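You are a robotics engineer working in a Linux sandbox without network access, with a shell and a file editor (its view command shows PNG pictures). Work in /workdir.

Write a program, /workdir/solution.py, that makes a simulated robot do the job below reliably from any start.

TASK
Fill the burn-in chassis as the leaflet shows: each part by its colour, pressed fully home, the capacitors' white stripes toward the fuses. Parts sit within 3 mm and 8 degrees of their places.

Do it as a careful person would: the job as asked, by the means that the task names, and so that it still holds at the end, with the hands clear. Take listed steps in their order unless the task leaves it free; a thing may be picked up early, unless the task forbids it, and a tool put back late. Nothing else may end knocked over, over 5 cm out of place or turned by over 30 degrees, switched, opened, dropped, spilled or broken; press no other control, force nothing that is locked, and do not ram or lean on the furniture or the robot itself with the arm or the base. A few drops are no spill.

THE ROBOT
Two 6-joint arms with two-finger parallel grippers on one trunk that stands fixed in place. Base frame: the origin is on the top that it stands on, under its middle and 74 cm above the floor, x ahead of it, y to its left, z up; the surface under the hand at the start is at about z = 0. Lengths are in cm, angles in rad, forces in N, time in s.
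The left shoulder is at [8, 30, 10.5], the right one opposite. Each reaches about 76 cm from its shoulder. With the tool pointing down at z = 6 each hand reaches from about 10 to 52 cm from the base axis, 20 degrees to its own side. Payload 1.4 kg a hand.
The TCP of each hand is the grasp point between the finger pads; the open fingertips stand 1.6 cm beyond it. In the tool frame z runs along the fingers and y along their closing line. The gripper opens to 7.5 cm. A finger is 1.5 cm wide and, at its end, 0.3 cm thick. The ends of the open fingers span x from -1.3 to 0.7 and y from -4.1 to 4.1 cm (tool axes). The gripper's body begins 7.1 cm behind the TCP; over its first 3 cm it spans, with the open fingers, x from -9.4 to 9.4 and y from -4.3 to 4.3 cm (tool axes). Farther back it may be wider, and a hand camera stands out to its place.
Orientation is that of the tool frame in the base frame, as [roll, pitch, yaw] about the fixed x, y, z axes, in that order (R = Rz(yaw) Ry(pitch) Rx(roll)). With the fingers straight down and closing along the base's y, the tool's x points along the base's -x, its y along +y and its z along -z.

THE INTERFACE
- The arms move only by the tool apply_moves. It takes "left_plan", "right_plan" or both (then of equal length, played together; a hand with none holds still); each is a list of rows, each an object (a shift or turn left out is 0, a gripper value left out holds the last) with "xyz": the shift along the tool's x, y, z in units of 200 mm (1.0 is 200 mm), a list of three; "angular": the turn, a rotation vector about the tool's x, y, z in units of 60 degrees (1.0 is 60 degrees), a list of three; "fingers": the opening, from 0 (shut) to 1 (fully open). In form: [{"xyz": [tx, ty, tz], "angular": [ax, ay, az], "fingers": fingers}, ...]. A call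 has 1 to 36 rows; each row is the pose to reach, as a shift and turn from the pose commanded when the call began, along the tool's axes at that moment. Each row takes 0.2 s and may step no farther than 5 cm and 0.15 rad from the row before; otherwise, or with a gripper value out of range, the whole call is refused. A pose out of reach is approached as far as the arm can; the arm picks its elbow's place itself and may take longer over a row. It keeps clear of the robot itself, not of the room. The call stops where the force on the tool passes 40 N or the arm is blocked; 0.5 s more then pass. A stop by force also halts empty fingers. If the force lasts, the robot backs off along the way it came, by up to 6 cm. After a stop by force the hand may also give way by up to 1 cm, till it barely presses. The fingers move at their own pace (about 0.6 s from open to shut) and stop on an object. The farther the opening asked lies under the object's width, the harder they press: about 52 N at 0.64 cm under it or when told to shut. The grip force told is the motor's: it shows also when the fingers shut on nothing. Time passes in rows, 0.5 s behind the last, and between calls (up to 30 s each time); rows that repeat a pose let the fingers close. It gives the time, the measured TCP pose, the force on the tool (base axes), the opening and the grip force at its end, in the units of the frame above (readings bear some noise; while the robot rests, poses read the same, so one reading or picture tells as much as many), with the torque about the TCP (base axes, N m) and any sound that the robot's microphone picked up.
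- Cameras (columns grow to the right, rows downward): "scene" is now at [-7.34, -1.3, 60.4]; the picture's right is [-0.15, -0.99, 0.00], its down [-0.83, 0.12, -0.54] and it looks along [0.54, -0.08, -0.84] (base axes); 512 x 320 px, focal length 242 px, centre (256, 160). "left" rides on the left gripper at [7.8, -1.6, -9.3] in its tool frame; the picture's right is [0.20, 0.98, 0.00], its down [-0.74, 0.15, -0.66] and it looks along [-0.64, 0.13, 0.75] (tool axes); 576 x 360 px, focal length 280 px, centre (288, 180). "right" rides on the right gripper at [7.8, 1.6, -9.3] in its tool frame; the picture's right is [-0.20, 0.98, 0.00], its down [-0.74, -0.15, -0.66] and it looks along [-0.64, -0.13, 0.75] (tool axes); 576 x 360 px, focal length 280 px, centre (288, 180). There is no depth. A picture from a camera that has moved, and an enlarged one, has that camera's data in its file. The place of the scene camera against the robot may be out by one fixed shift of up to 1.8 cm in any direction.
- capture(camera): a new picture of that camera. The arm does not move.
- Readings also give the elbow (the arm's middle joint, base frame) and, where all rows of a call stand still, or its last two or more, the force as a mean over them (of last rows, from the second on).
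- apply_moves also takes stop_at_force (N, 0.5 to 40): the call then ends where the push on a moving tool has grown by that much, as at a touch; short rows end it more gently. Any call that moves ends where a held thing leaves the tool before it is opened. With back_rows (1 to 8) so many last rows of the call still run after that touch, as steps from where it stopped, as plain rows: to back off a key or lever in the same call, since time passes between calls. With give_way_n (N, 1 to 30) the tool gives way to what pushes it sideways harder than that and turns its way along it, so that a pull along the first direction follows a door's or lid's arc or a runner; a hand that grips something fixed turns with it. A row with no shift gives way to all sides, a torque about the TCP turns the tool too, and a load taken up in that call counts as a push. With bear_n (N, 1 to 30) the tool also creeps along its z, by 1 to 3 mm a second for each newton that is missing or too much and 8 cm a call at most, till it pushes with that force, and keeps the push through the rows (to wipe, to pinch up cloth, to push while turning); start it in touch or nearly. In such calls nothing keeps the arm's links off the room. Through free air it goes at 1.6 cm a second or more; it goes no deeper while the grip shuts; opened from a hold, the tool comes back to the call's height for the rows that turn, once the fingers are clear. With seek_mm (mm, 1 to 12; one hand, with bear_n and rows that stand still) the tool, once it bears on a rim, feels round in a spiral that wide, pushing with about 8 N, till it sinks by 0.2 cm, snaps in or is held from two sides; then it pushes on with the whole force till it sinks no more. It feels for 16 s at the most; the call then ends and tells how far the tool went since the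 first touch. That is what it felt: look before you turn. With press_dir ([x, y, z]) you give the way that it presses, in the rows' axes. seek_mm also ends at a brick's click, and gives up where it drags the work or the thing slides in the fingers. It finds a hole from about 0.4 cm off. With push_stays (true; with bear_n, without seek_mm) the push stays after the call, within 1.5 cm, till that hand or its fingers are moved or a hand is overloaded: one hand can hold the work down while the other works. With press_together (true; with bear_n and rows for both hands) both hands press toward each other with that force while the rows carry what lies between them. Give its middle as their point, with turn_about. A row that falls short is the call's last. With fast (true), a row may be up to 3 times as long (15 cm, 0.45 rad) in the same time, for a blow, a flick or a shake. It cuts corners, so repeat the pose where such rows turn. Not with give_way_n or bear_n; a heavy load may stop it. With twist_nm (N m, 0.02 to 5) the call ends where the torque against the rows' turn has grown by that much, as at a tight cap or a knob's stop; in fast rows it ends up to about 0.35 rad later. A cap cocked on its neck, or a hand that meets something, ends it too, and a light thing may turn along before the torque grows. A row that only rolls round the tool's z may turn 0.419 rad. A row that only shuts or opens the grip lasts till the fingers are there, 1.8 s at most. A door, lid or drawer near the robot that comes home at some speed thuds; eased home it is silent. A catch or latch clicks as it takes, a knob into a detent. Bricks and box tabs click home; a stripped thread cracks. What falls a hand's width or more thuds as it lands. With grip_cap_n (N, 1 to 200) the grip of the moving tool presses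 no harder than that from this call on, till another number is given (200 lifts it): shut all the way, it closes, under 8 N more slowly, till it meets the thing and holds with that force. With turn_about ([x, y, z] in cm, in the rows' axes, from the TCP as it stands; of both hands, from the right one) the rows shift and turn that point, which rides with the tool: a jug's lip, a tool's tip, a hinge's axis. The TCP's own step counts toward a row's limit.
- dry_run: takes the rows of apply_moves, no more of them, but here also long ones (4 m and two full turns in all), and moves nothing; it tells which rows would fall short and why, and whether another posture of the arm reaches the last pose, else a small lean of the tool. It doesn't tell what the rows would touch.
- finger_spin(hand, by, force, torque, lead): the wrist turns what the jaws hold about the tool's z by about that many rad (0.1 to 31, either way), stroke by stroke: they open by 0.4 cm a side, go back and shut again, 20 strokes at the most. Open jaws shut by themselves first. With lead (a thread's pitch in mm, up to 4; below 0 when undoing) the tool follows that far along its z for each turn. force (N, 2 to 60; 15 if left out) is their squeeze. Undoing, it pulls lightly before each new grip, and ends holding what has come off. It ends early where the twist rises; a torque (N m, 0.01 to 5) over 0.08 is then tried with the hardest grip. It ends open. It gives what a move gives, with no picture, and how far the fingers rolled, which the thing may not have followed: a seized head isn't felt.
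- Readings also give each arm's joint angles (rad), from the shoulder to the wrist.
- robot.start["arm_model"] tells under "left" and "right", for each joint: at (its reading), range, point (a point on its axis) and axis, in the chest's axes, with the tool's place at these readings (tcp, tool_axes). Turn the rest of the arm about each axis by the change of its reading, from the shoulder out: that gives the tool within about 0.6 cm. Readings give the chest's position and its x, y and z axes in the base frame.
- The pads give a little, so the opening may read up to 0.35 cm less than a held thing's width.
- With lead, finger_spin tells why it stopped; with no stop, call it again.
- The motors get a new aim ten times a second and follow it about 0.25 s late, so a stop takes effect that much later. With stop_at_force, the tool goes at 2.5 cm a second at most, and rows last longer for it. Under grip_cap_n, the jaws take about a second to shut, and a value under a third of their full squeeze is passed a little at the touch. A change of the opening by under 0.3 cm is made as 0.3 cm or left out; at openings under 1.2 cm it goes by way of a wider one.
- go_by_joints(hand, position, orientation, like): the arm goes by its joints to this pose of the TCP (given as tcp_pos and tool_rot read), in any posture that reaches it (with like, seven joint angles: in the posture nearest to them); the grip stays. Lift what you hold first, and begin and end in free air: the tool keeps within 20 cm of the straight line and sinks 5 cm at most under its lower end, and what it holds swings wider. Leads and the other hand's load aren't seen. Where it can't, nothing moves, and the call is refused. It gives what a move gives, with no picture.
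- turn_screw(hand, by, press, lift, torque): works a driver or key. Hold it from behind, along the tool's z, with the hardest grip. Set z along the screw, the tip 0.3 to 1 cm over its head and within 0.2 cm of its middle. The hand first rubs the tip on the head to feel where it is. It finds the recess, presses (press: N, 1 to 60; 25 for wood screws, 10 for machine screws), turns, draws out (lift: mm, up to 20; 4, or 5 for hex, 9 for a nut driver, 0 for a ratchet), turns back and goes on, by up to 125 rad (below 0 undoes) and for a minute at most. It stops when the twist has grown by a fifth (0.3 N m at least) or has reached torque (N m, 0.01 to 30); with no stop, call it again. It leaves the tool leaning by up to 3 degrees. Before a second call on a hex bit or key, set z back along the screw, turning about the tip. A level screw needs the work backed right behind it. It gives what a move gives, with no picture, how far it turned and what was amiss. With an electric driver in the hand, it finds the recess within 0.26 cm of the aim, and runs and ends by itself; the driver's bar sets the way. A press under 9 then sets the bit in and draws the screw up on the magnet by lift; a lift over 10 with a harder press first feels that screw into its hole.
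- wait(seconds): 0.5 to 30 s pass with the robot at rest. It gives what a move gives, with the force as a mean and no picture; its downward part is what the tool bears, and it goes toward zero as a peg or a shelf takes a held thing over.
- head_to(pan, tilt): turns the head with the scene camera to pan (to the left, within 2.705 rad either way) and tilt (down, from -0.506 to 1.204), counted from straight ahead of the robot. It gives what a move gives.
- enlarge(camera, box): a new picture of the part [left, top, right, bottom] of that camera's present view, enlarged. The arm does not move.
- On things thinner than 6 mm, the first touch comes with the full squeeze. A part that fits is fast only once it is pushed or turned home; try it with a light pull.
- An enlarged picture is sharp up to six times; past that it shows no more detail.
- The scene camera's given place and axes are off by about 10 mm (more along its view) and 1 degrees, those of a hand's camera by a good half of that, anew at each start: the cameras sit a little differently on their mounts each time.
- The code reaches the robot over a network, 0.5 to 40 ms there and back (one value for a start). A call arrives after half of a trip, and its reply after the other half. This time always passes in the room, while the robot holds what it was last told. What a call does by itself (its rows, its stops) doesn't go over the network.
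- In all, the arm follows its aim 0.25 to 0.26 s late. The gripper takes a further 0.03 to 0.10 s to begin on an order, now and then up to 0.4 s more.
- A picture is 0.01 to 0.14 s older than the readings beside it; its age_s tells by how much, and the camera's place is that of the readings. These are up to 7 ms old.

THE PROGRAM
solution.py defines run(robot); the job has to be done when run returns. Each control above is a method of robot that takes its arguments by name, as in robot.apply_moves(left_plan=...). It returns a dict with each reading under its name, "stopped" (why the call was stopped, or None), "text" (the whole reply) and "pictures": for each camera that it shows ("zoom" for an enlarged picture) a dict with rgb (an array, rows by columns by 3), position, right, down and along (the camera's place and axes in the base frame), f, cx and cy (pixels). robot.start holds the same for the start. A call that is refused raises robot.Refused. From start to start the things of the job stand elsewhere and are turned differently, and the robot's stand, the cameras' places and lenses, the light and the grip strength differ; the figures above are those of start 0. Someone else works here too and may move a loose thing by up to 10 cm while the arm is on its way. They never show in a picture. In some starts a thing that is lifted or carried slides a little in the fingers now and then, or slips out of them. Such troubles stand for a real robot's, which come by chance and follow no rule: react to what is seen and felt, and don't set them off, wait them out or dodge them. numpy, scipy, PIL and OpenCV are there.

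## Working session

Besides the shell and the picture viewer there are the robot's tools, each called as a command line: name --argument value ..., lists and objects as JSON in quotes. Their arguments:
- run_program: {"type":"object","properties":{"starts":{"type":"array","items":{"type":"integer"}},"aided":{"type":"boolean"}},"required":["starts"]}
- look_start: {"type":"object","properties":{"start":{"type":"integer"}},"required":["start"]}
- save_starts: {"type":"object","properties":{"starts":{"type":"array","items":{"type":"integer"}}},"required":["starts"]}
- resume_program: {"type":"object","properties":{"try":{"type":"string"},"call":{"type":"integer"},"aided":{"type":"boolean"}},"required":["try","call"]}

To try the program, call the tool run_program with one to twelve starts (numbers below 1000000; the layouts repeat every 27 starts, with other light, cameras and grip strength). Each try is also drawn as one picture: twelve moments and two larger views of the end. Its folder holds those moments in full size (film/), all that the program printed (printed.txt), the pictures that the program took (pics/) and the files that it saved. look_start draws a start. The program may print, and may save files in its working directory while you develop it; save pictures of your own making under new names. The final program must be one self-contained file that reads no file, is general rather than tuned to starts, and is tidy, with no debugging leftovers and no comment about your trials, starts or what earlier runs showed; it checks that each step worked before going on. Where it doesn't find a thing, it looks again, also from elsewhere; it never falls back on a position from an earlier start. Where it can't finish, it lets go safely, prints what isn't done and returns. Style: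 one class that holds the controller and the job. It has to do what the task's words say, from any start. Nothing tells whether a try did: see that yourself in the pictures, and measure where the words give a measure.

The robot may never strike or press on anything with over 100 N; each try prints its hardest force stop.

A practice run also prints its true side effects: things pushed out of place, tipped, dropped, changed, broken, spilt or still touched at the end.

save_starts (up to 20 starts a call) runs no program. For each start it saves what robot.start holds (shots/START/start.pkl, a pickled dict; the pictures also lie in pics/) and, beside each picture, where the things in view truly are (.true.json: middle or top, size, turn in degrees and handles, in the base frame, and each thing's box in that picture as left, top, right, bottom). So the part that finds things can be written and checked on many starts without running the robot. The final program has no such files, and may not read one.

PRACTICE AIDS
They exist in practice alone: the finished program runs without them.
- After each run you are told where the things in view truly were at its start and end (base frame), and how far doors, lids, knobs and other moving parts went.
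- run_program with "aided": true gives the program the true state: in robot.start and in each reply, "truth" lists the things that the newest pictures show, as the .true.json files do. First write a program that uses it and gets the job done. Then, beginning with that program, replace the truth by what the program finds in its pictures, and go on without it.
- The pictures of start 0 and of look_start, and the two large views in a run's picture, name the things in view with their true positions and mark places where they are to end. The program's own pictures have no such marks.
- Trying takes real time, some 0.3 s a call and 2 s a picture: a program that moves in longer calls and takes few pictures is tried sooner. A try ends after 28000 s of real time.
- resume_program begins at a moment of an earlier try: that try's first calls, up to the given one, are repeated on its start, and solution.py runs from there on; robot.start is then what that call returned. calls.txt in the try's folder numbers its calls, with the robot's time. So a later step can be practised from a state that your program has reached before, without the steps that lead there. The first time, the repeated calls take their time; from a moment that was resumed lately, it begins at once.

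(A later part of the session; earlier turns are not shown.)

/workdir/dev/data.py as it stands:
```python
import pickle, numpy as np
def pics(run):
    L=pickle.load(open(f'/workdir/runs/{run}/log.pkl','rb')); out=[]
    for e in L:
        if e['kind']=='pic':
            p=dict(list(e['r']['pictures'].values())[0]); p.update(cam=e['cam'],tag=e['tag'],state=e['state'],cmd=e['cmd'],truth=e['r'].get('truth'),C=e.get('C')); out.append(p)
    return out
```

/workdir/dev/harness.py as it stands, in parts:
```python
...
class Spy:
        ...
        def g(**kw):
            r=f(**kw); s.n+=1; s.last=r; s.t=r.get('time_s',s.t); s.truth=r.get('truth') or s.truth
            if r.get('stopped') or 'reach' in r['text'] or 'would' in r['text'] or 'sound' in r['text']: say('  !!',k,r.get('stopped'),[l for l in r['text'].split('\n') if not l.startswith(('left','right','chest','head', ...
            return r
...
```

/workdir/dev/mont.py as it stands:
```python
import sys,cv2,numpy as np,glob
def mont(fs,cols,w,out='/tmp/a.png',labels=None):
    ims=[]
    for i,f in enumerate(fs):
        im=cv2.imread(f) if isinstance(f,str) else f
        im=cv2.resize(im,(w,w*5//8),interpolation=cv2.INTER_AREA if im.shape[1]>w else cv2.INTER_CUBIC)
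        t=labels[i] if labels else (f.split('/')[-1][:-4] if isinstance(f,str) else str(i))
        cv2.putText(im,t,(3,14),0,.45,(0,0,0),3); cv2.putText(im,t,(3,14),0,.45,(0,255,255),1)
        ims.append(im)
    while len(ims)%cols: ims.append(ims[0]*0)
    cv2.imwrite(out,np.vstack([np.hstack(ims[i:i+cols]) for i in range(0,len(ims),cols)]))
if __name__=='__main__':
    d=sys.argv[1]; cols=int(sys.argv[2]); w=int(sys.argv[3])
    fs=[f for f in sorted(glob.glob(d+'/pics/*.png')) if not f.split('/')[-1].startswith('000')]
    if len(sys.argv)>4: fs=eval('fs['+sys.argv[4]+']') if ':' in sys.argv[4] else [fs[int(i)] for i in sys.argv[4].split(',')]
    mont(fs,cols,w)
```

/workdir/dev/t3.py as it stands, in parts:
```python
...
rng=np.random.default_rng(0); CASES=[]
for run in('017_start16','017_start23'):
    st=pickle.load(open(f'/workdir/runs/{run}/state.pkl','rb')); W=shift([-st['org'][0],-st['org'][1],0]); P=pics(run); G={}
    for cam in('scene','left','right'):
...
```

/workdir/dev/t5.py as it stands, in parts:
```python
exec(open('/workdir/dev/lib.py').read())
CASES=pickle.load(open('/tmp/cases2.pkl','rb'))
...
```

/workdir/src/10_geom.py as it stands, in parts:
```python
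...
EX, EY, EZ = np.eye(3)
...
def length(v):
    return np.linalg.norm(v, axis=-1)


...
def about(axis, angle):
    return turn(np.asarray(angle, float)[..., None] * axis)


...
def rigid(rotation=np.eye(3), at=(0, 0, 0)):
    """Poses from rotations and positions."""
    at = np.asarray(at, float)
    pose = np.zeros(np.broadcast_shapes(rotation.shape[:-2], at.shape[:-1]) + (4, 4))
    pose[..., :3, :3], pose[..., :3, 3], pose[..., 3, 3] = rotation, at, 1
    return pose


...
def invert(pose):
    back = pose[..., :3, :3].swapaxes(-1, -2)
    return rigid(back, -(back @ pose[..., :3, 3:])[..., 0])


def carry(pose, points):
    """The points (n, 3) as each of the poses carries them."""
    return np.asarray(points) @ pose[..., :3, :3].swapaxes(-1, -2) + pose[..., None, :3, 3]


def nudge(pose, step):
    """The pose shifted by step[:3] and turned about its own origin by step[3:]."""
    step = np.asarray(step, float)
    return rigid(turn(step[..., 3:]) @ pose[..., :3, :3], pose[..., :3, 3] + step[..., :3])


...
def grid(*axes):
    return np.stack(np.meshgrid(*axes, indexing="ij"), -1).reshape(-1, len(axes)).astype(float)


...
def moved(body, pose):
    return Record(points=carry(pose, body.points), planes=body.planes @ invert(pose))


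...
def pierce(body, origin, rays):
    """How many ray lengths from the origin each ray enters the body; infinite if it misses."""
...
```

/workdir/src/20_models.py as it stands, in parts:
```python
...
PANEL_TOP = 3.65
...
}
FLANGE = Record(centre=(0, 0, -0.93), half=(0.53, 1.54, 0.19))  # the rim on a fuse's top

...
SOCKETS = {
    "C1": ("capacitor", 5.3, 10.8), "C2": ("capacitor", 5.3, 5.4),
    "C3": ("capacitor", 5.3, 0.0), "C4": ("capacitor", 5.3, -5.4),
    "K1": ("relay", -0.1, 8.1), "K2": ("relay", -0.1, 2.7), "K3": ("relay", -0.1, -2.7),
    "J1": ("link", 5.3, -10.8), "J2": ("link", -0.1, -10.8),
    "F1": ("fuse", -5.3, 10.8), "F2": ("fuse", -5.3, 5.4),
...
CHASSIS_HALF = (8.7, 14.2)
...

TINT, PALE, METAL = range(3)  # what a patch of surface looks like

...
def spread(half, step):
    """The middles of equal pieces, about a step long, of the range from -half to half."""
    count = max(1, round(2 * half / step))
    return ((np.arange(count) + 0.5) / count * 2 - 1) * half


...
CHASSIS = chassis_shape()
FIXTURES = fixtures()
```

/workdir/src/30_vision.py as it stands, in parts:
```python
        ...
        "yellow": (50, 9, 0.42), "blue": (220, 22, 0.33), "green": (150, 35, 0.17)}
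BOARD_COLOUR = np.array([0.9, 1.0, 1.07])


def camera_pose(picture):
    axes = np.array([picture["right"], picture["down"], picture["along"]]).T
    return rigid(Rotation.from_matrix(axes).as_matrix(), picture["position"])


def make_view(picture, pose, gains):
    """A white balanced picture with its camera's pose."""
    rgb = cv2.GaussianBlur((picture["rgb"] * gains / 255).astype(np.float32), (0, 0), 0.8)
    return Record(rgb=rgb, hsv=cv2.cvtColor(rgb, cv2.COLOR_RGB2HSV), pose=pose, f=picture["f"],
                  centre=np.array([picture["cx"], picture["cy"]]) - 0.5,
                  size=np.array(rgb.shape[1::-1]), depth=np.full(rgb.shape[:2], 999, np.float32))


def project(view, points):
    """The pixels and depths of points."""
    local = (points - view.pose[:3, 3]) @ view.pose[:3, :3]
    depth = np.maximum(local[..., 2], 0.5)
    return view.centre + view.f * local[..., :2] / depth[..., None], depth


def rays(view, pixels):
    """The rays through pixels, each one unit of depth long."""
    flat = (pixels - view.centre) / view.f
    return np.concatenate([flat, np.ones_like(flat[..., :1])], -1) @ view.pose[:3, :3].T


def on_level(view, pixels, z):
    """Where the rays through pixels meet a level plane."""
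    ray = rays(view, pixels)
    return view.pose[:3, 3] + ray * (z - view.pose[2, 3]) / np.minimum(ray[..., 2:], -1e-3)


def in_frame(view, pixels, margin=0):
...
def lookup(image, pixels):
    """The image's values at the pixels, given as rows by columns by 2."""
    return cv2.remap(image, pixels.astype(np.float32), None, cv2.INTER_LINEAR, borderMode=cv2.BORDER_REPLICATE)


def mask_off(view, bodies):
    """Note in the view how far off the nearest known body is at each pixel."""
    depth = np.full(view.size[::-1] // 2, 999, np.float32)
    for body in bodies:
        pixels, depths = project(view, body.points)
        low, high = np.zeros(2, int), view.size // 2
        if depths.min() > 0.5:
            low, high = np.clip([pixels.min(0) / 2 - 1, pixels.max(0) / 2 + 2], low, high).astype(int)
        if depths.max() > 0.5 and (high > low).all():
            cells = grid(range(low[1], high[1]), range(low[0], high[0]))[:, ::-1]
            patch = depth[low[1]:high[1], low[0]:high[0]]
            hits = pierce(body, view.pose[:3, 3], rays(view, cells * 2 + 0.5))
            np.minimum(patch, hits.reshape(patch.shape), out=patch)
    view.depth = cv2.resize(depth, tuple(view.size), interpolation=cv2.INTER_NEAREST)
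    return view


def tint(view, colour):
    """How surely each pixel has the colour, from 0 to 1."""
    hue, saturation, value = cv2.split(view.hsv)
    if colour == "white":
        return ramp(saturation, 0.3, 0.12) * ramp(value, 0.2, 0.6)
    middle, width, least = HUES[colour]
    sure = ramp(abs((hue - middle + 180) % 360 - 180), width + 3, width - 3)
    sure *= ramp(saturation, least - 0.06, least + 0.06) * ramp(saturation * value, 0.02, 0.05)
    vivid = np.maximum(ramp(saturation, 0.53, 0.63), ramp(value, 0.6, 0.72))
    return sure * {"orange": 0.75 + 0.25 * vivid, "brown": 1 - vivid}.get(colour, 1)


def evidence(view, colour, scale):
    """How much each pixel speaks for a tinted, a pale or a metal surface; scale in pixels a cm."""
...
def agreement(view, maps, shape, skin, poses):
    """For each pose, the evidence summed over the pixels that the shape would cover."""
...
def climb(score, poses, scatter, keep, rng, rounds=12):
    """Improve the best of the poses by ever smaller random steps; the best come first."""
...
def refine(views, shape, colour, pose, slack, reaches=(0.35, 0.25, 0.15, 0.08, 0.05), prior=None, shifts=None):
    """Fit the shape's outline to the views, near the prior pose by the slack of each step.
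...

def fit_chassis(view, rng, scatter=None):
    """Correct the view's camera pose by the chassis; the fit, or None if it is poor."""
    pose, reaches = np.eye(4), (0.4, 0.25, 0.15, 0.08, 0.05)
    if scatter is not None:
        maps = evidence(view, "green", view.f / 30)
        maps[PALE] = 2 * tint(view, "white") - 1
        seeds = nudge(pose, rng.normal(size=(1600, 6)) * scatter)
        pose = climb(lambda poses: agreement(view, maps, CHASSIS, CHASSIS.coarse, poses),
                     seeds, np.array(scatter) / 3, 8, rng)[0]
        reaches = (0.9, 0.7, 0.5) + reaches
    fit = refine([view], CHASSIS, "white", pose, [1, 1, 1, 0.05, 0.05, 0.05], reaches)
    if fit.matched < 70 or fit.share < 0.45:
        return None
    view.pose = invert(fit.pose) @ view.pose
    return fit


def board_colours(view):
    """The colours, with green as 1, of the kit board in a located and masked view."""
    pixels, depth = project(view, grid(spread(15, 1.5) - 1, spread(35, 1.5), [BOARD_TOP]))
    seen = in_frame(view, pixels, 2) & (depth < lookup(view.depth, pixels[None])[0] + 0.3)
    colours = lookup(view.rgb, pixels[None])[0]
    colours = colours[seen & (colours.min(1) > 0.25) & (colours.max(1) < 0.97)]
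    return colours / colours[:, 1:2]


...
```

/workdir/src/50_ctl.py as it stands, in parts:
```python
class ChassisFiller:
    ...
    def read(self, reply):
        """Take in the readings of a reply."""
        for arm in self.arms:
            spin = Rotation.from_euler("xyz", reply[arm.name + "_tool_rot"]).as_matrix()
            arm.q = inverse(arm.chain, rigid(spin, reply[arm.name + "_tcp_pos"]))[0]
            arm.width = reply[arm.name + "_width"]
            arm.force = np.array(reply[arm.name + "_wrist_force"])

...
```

View /tmp/a.png

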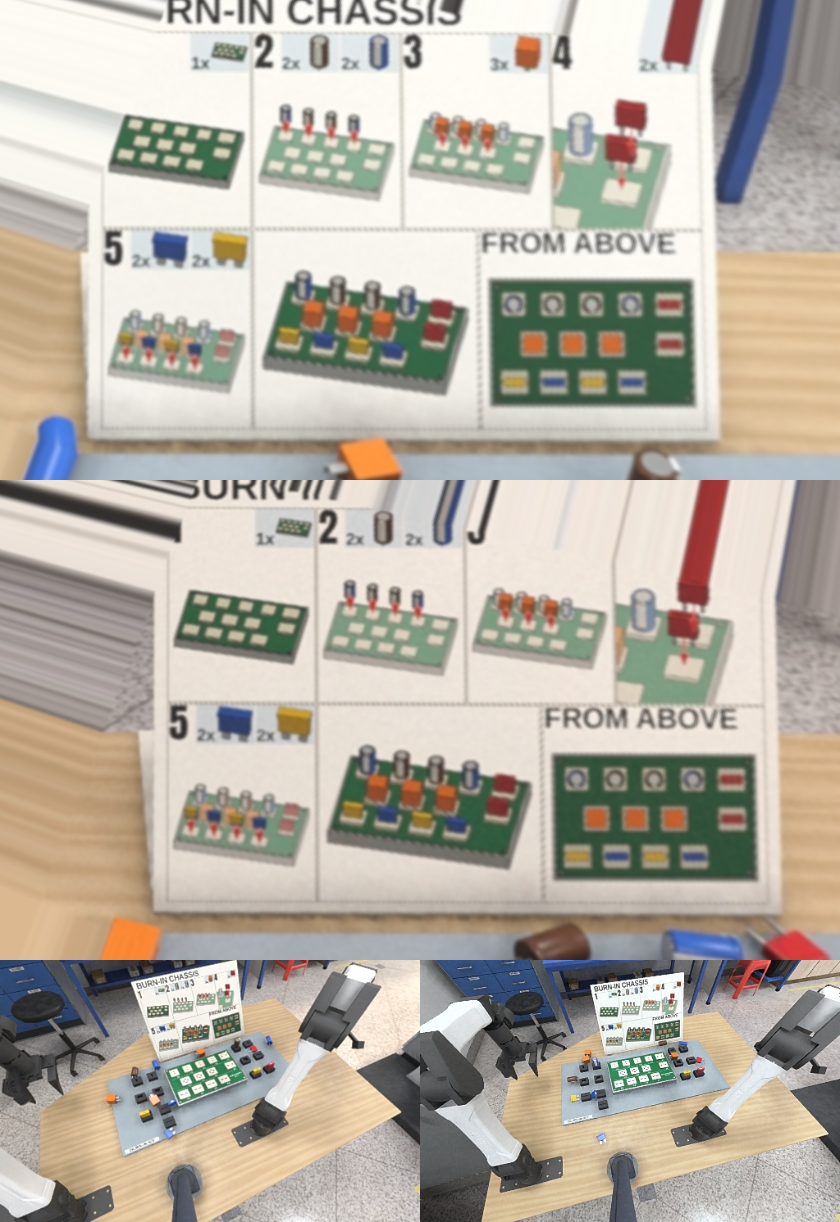

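```bash
cd /workdir && cat > src/35_find.py <<'E'


def blobs(mask, least):
    """The pixels of each patch of the mask that has at least this area, largest first."""
    _, labels, stats, _ = cv2.connectedComponentsWithStats(mask.astype(np.uint8))
    areas = stats[1:, cv2.CC_STAT_AREA]
    return [np.argwhere(labels == i + 1)[:, ::-1] * 1.0 for i in np.argsort(-areas) if areas[i] >= least]


def chassis_guesses(view):
    """Poses that the chassis may have, by the green patches in a view in the base frame."""
    for pixels in blobs(tint(view, "green") > 0.5, 200)[:3]:
        centre, size, angle = cv2.minAreaRect(on_level(view, pixels, PANEL_TOP)[:, :2].astype(np.float32))
        yaw = np.radians(angle + 90 * (size[0] > size[1]))
        if 20 < max(size) < 40:
            for way in sorted((yaw, yaw + np.pi), key=lambda way: -np.cos(way)):
                yield rigid(about(EZ, way), (*centre, 0))


def leaflet_panels(view):
    """The pixels of the corners of green patches behind the chassis, and the sheet's pose by each."""
    for pixels in blobs(tint(view, "green") > 0.5, 4e-3 * view.f ** 2)[:6]:
        spots = on_level(view, pixels, np.mean(PANEL_LEVELS))[:, :2]
        quad = pixels[(spots @ PANEL_CORNERS.T).argmax(0)]
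        spots = on_level(view, quad, np.repeat(PANEL_LEVELS, 2)[:, None])
        across = (spots[1] - spots[0] + spots[3] - spots[2]) / 2
        if spots[:, 0].min() > CHASSIS_HALF[0] + 2 and abs(length(across) - PANEL_WIDTH) < 1.5:
            yaw = np.arctan2(-across[0], across[1])
            yield quad, rigid(about(EZ, yaw), spots.mean(0) * (1, 1, 0))


def read_panel(view, quad):
    """The colour for each socket as a green panel shows it; None if it is not the view from above."""
    mapping = cv2.getPerspectiveTransform(PANEL_CORNERS.astype(np.float32), quad.astype(np.float32))
    patch = grid(spread(1.5, 0.1), spread(1.5, 0.1))
    pixels = {socket: cv2.perspectiveTransform((patch + (x, y))[None], mapping)
              for socket, (_, x, y) in SOCKETS.items()}
    colours = {}
    for name, choices in COLOURS.items():
        sockets = [socket for socket in SOCKETS if SOCKETS[socket][0] == name]
        maps = [tint(view, colour) for colour in choices]
        shares = np.array([[lookup(sure, pixels[socket]).mean() for sure in maps] for socket in sockets])
        if len(choices) == 1 and shares.min() < 0.1:
            return None
        lead = shares[:, 0] - shares[:, -1]
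        if len(choices) == 2 and np.ptp(lead) < 0.03:
            return None
        for socket, first in zip(sockets, lead > (lead.min() + lead.max()) / 2):
            colours[socket] = choices[0 if first else -1]
    return colours


def part_bodies(part):
    return [moved(part.shape.body, part.pose), moved(part.shape.pins, part.pose)]


def in_work_area(points):
    return (abs(points[..., :2] - WORK_AREA.centre) < WORK_AREA.half).all(-1)


def coloured_spots(view, colour, known):
    """The pixels at which something of the colour shows on the table, apart from the known bodies."""
    covered = cv2.dilate((depth_map(view, known) < FAR).astype(np.uint8), np.ones((7, 7), np.uint8))
    spots = []
    for pixels in blobs((tint(view, colour) > 0.5) & (covered == 0), 8):
        place = on_level(view, pixels.mean(0), 2.0)
        area = len(pixels) * (project(view, place)[1] / view.f) ** 2
        if in_work_area(place) and 0.6 < area < 40:
            spots.append(pixels[length(pixels - pixels.mean(0)).argmin()])
    return spots


def still_there(view, part):
    """Whether the view leaves it open that the part lies where it was seen."""
    scale = view.f / project(view, part.pose[:3, 3])[1]
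    maps = evidence(view, part.colour, scale)
    votes, area = (agreement(view, m, part.shape, part.shape.fine, part.pose[None])[0]
                   for m in (maps, np.ones_like(maps)))
    return area < 1.5 * scale ** 2 or votes > 0.45 * area
E
python3 - <<'E'
import re
p='/workdir/src/30_vision.py'; s=open(p).read()
a=s.index('def mask_off'); b=s.index('def tint')
s=s[:a]+'''def depth_map(view, bodies):
    """How far off the nearest of the bodies is at each pixel."""
    depth = np.full(view.size[::-1] // 2, FAR, np.float32)
    for body in bodies:
        pixels, depths = project(view, body.points)
        low, high = np.zeros(2, int), view.size // 2
        if depths.min() > 0.5:
            low, high = np.clip([pixels.min(0) / 2 - 1, pixels.max(0) / 2 + 2], low, high).astype(int)
        if depths.max() > 0.5 and (high > low).all():
            cells = grid(range(low[1], high[1]), range(low[0], high[0]))[:, ::-1]
            patch = depth[low[1]:high[1], low[0]:high[0]]
            hits = pierce(body, view.pose[:3, 3], rays(view, cells * 2 + 0.5))
            np.minimum(patch, hits.reshape(patch.shape), out=patch)
    return cv2.resize(depth, tuple(view.size), interpolation=cv2.INTER_NEAREST)


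def mask_off(view, bodies):
    """The view with what lies behind the bodies marked as hidden."""
    return Record(**{**vars(view), "depth": depth_map(view, bodies)})


'''+s[b:]
s=s.replace('BOARD_COLOUR = np.array([0.9, 1.0, 1.07])','BOARD_COLOUR = np.array([0.9, 1.0, 1.07])\nFAR = 999.0')
s=s.replace('np.full(rgb.shape[:2], 999, np.float32)','np.full(rgb.shape[:2], FAR, np.float32)')
a=s.index('def fit_chassis'); b=s.index('def board_colours')
s=s[:a]+'''def fit_chassis(view, rng, doubt):
    """The camera's pose by the chassis, or None; the view's pose may be off by the doubt in cm."""
    pose, reaches = np.eye(4), (0.3, 0.2, 0.12, 0.08, 0.05)
    slack = doubt * np.array([1, 1, 0.6, 0.02, 0.02, 0.025])
    if doubt > 0.4:
        maps = evidence(view, "green", view.f / 30)
        maps[PALE] = 2 * tint(view, "white") - 1
        seeds = nudge(pose, rng.normal(size=(int(1200 * doubt), 6)) * slack)
        pose = climb(lambda poses: agreement(view, maps, CHASSIS, CHASSIS.coarse, poses),
                     seeds, slack / 3, 8, rng)[0]
        reaches = (0.9, 0.7, 0.5) + reaches
    fit = refine([view], CHASSIS, "white", pose, slack, reaches)
    return invert(fit.pose) @ view.pose if fit.matched > 70 and fit.share > 0.45 else None


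'''+s[b:]
open(p,'w').write(s)
p='/workdir/src/20_models.py'; s=open(p).read()
s=s.replace('''FLANGE = Record(''','''COLOURS = {"relay": ("orange",), "link": ("red",), "capacitor": ("blue", "brown"), "fuse": ("blue", "yellow")}
FLANGE = Record(''')
s=s.replace('''TINT, PALE, METAL =''','''WORK_AREA = Record(centre=(-3, 0), half=(31, 52))  # where loose parts are looked for

# The green panel in the leaflet's view from above: its corners as places on the chassis, the
# heights of its lower and upper edge, its width, and the standing leaflet around its middle.
PANEL_CORNERS = grid((-8.5, 8.5), (-14.0, 14.0))
PANEL_LEVELS = (2.6, 9.9)
PANEL_WIDTH = 13.5
LEAFLET = np.array([(x, y, z) for x, z in ((-3.3, 0), (10.2, 26.6), (16.2, 0)) for y in (-8.5, 33.8)])

TINT, PALE, METAL =''')
open(p,'w').write(s)
E
cat > /tmp/x.py <<'E'
exec(open('/workdir/dev/lib.py').read())
rng=np.random.default_rng(0)
for run in('017_start16','017_start23'):
    st=pickle.load(open(f'/workdir/runs/{run}/state.pkl','rb')); P=pics(run)
    p=P[1]; g=list(chassis_guesses(make_view(p,camera_pose(p),1.))); print([(x[:2,3],np.arctan2(x[1,0],x[0,0])) for x in g],st['org'])
    p=[p for p in P if p['tag']=='chassis'][0]
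    for G in g: print(fit_chassis(make_view(p,invert(G)@camera_pose(p),1.),rng,1.) is None)
    C=fit_chassis(make_view(p,invert(g[0])@camera_pose(p),1.),rng,1.)
    gains=BOARD_COLOUR/np.median(board_colours(mask_off(make_view(P[1],C,1.),FIXTURES)),0); print(gains)
    for p in P[1],[p for p in P if p['tag']=='leaflet'][0]:
        w=make_view(p,C,gains)
        for quad,X in leaflet_panels(w): print(p['tag'],on_level(w,quad,np.repeat(PANEL_LEVELS,2)[:,None]).ravel(),X[:2,3],X[1,0],carry(X,LEAFLET)[:2].ravel(),read_panel(w,quad))
E
python3 /tmp/x.py
```

```text
[(array([ 32.82, -20.94]), np.float64(-0.013767078097110886)), (array([ 32.82, -20.94]), np.float64(3.127825575492683))] [32.5, -21.0]
False
False
[0.96 1.   1.03]
leaflet [ 19.51 -27.1    2.6   18.16 -13.28   2.6   21.16 -25.9    9.9   21.37 -13.11   9.9 ] [ 20.05 -19.85] 0.04309625683075653 [ 17.12 -28.48   0.    15.3   13.78   0.  ] None
[(array([ 32.86, -21.63]), np.float64(-0.010285927078213209)), (array([ 32.86, -21.63]), np.float64(3.13130672651158))] [32.5, -21.0]
False
True
[0.93 1.   1.03]
leaflet [ 20.35 -31.75   2.6   18.81 -17.74   2.6   21.74 -30.35   9.9   21.89 -17.41   9.9 ] [ 20.7  -24.31] 0.05137009154857339 [ 17.84 -32.97   0.    15.66   9.28   0.  ] None
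```

```bash
cd /workdir && cat > /tmp/x.py <<'E'
exec(open('/workdir/dev/lib.py').read())
rng=np.random.default_rng(0); ims=[]
for run in('017_start16','017_start23'):
    P=pics(run)
    p=P[1]; g=list(chassis_guesses(make_view(p,camera_pose(p),1.)))
    p=[p for p in P if p['tag']=='chassis'][0]
    C=fit_chassis(make_view(p,invert(g[0])@camera_pose(p),1.),rng,1.)
    gains=BOARD_COLOUR/np.median(board_colours(mask_off(make_view(P[1],C,1.),FIXTURES)),0)
    w=make_view([p for p in P if p['tag']=='leaflet'][0],C,gains)
    for quad,X in leaflet_panels(w):
        lo=(quad.min(0)-12).astype(int); hi=lo+[150,130]; t=tint(w,'green')
        a=np.hstack([w.rgb[lo[1]:hi[1],lo[0]:hi[0],::-1],np.dstack([t]*3)[lo[1]:hi[1],lo[0]:hi[0]]]); a=cv2.resize((a*255).clip(0,255).astype(np.uint8),None,fx=3,fy=3,interpolation=cv2.INTER_NEAREST)
        for q in quad: cv2.circle(a,tuple(int(x) for x in (q-lo+.5)*3),3,(255,0,255),-1)
        ims.append(a)
cv2.imwrite('/tmp/a.png',np.vstack(ims))
E
python3 /tmp/x.py
```

```text
(no output)
```

View /tmp/a.png

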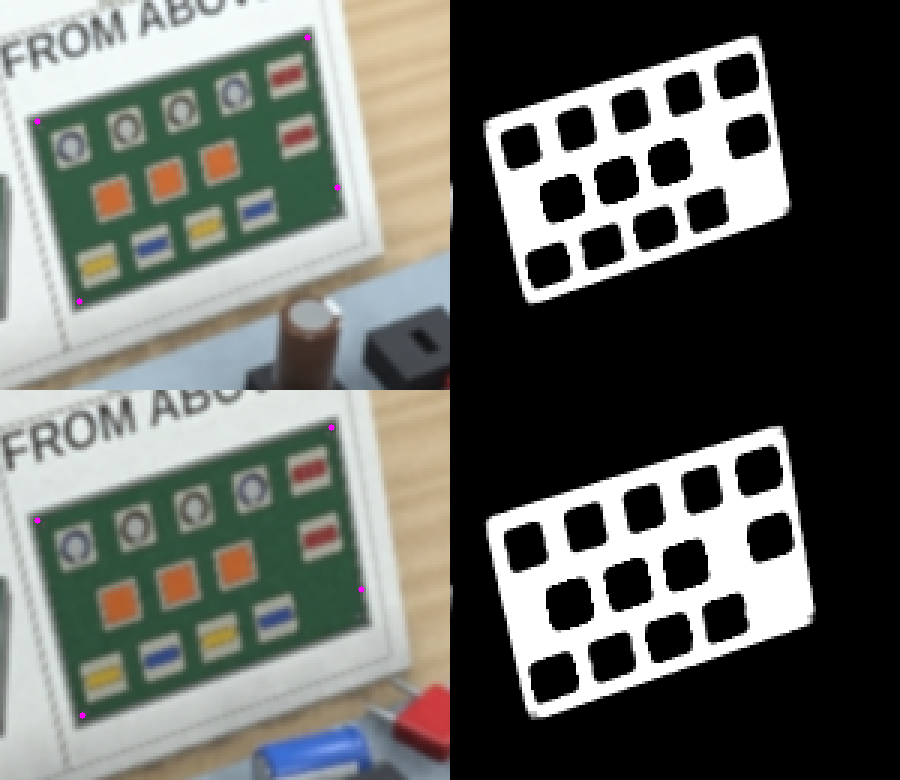

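```bash
cd /workdir && python3 - <<'E'
p='/workdir/src/35_find.py'; s=open(p).read()
s=s.replace('''        spots = on_level(view, pixels, np.mean(PANEL_LEVELS))[:, :2]
        quad = pixels[(spots @ PANEL_CORNERS.T).argmax(0)]
''','''        ray = rays(view, pixels)
        upright = ray[:, :0:-1] / ray[:, :1]
        quad = pixels[(upright / upright.std(0) @ np.sign(PANEL_CORNERS).T).argmax(0)]
''')
a=s.index('    colours = {}'); b=s.index('def part_bodies')
s=s[:a]+'''    colours = {}
    for name, choices in COLOURS.items():
        places = {socket: pixels[socket] for socket in SOCKETS if SOCKETS[socket][0] == name}
        if len(choices) == 1 and min(lookup(tint(view, choices[0]), at).mean() for at in places.values()) < 0.1:
            return None
        blueness = np.array([lookup(view.rgb, at)[0].mean(0) @ (-1, 0, 1) for at in places.values()])
        if len(choices) == 2 and np.ptp(blueness) < 0.025:
            return None
        for socket, blue in zip(places, blueness > (blueness.min() + blueness.max()) / 2):
            colours[socket] = choices[0 if blue else -1]
        print(blueness)
    return colours


'''+s[b:]
open(p,'w').write(s)
p='/workdir/src/30_vision.py'; s=open(p).read()
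s=s.replace('''    return invert(fit.pose) @ view.pose if fit.matched > 70 and fit.share > 0.45 else None''','''    fit.camera = invert(fit.pose) @ view.pose
    return fit if fit.matched > 70 and fit.share > 0.45 else None''').replace('''"""The camera's pose by the chassis, or None; the view's pose may be off by the doubt in cm."""''','''"""A fit that gives the camera's pose by the chassis, or None; the view's may be off by the doubt."""''')
open(p,'w').write(s)
E
cat > /tmp/x.py <<'E'
exec(open('/workdir/dev/lib.py').read())
rng=np.random.default_rng(0)
for run in('017_start16','017_start23'):
    st=pickle.load(open(f'/workdir/runs/{run}/state.pkl','rb')); P=pics(run)
    p=P[1]; g=list(chassis_guesses(make_view(p,camera_pose(p),1.)))
    p=[p for p in P if p['tag']=='chassis'][0]
    for G in g: f=fit_chassis(make_view(p,invert(G)@camera_pose(p),1.),rng,1.); print(f and (f.matched,f.share))
    C=fit_chassis(make_view(p,invert(g[0])@camera_pose(p),1.),rng,1.).camera
    gains=BOARD_COLOUR/np.median(board_colours(mask_off(make_view(P[1],C,1.),FIXTURES)),0); print(gains)
    for p in P[1],[p for p in P if p['tag']=='leaflet'][0]:
        w=make_view(p,C,gains)
        for quad,X in leaflet_panels(w): print(p['tag'],on_level(w,quad,np.repeat(PANEL_LEVELS,2)[:,None]).ravel(),X[:2,3],X[1,0],carry(X,LEAFLET)[:2].ravel(),read_panel(w,quad))
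E
python3 /tmp/x.py; sed -i '/print(blueness)/d' src/35_find.py
```

```text
(np.int64(313), np.float64(0.7844611528822055))
(np.int64(183), np.float64(0.45864661654135336))
[0.96 1.   1.03]
[-0.39 -0.41 -0.41]
[-0.14 -0.13]
[ 0.02 -0.02 -0.02  0.02]
[-0.18  0.09 -0.19  0.09]
leaflet [ 17.96 -25.99   2.6   18.16 -13.28   2.6   21.16 -25.9    9.9   21.37 -13.11   9.9 ] [ 19.66 -19.57] -0.015764264364249513 [ 16.23 -28.02   0.    16.9   14.28   0.  ] {'K1': 'orange', 'K2': 'orange', 'K3': 'orange', 'J1': 'red', 'J2': 'red', 'C1': 'blue', 'C2': 'brown', 'C3': 'brown', 'C4': 'blue', 'F1': 'yellow', 'F2': 'blue', 'F3': 'yellow', 'F4': 'blue'}
(np.int64(337), np.float64(0.6991701244813278))
None
[0.93 1.   1.03]
[-0.39 -0.38 -0.35]
[-0.12 -0.11]
[ 0.02 -0.02 -0.02  0.02]
[-0.18  0.09 -0.18  0.07]
leaflet [ 18.45 -30.24   2.6   18.81 -17.74   2.6   21.74 -30.35   9.9   21.89 -17.41   9.9 ] [ 20.22 -23.93] -0.019905544277917506 [ 16.75 -32.37   0.    17.6    9.92   0.  ] {'K1': 'orange', 'K2': 'orange', 'K3': 'orange', 'J1': 'red', 'J2': 'red', 'C1': 'blue', 'C2': 'brown', 'C3': 'brown', 'C4': 'blue', 'F1': 'yellow', 'F2': 'blue', 'F3': 'yellow', 'F4': 'blue'}
```

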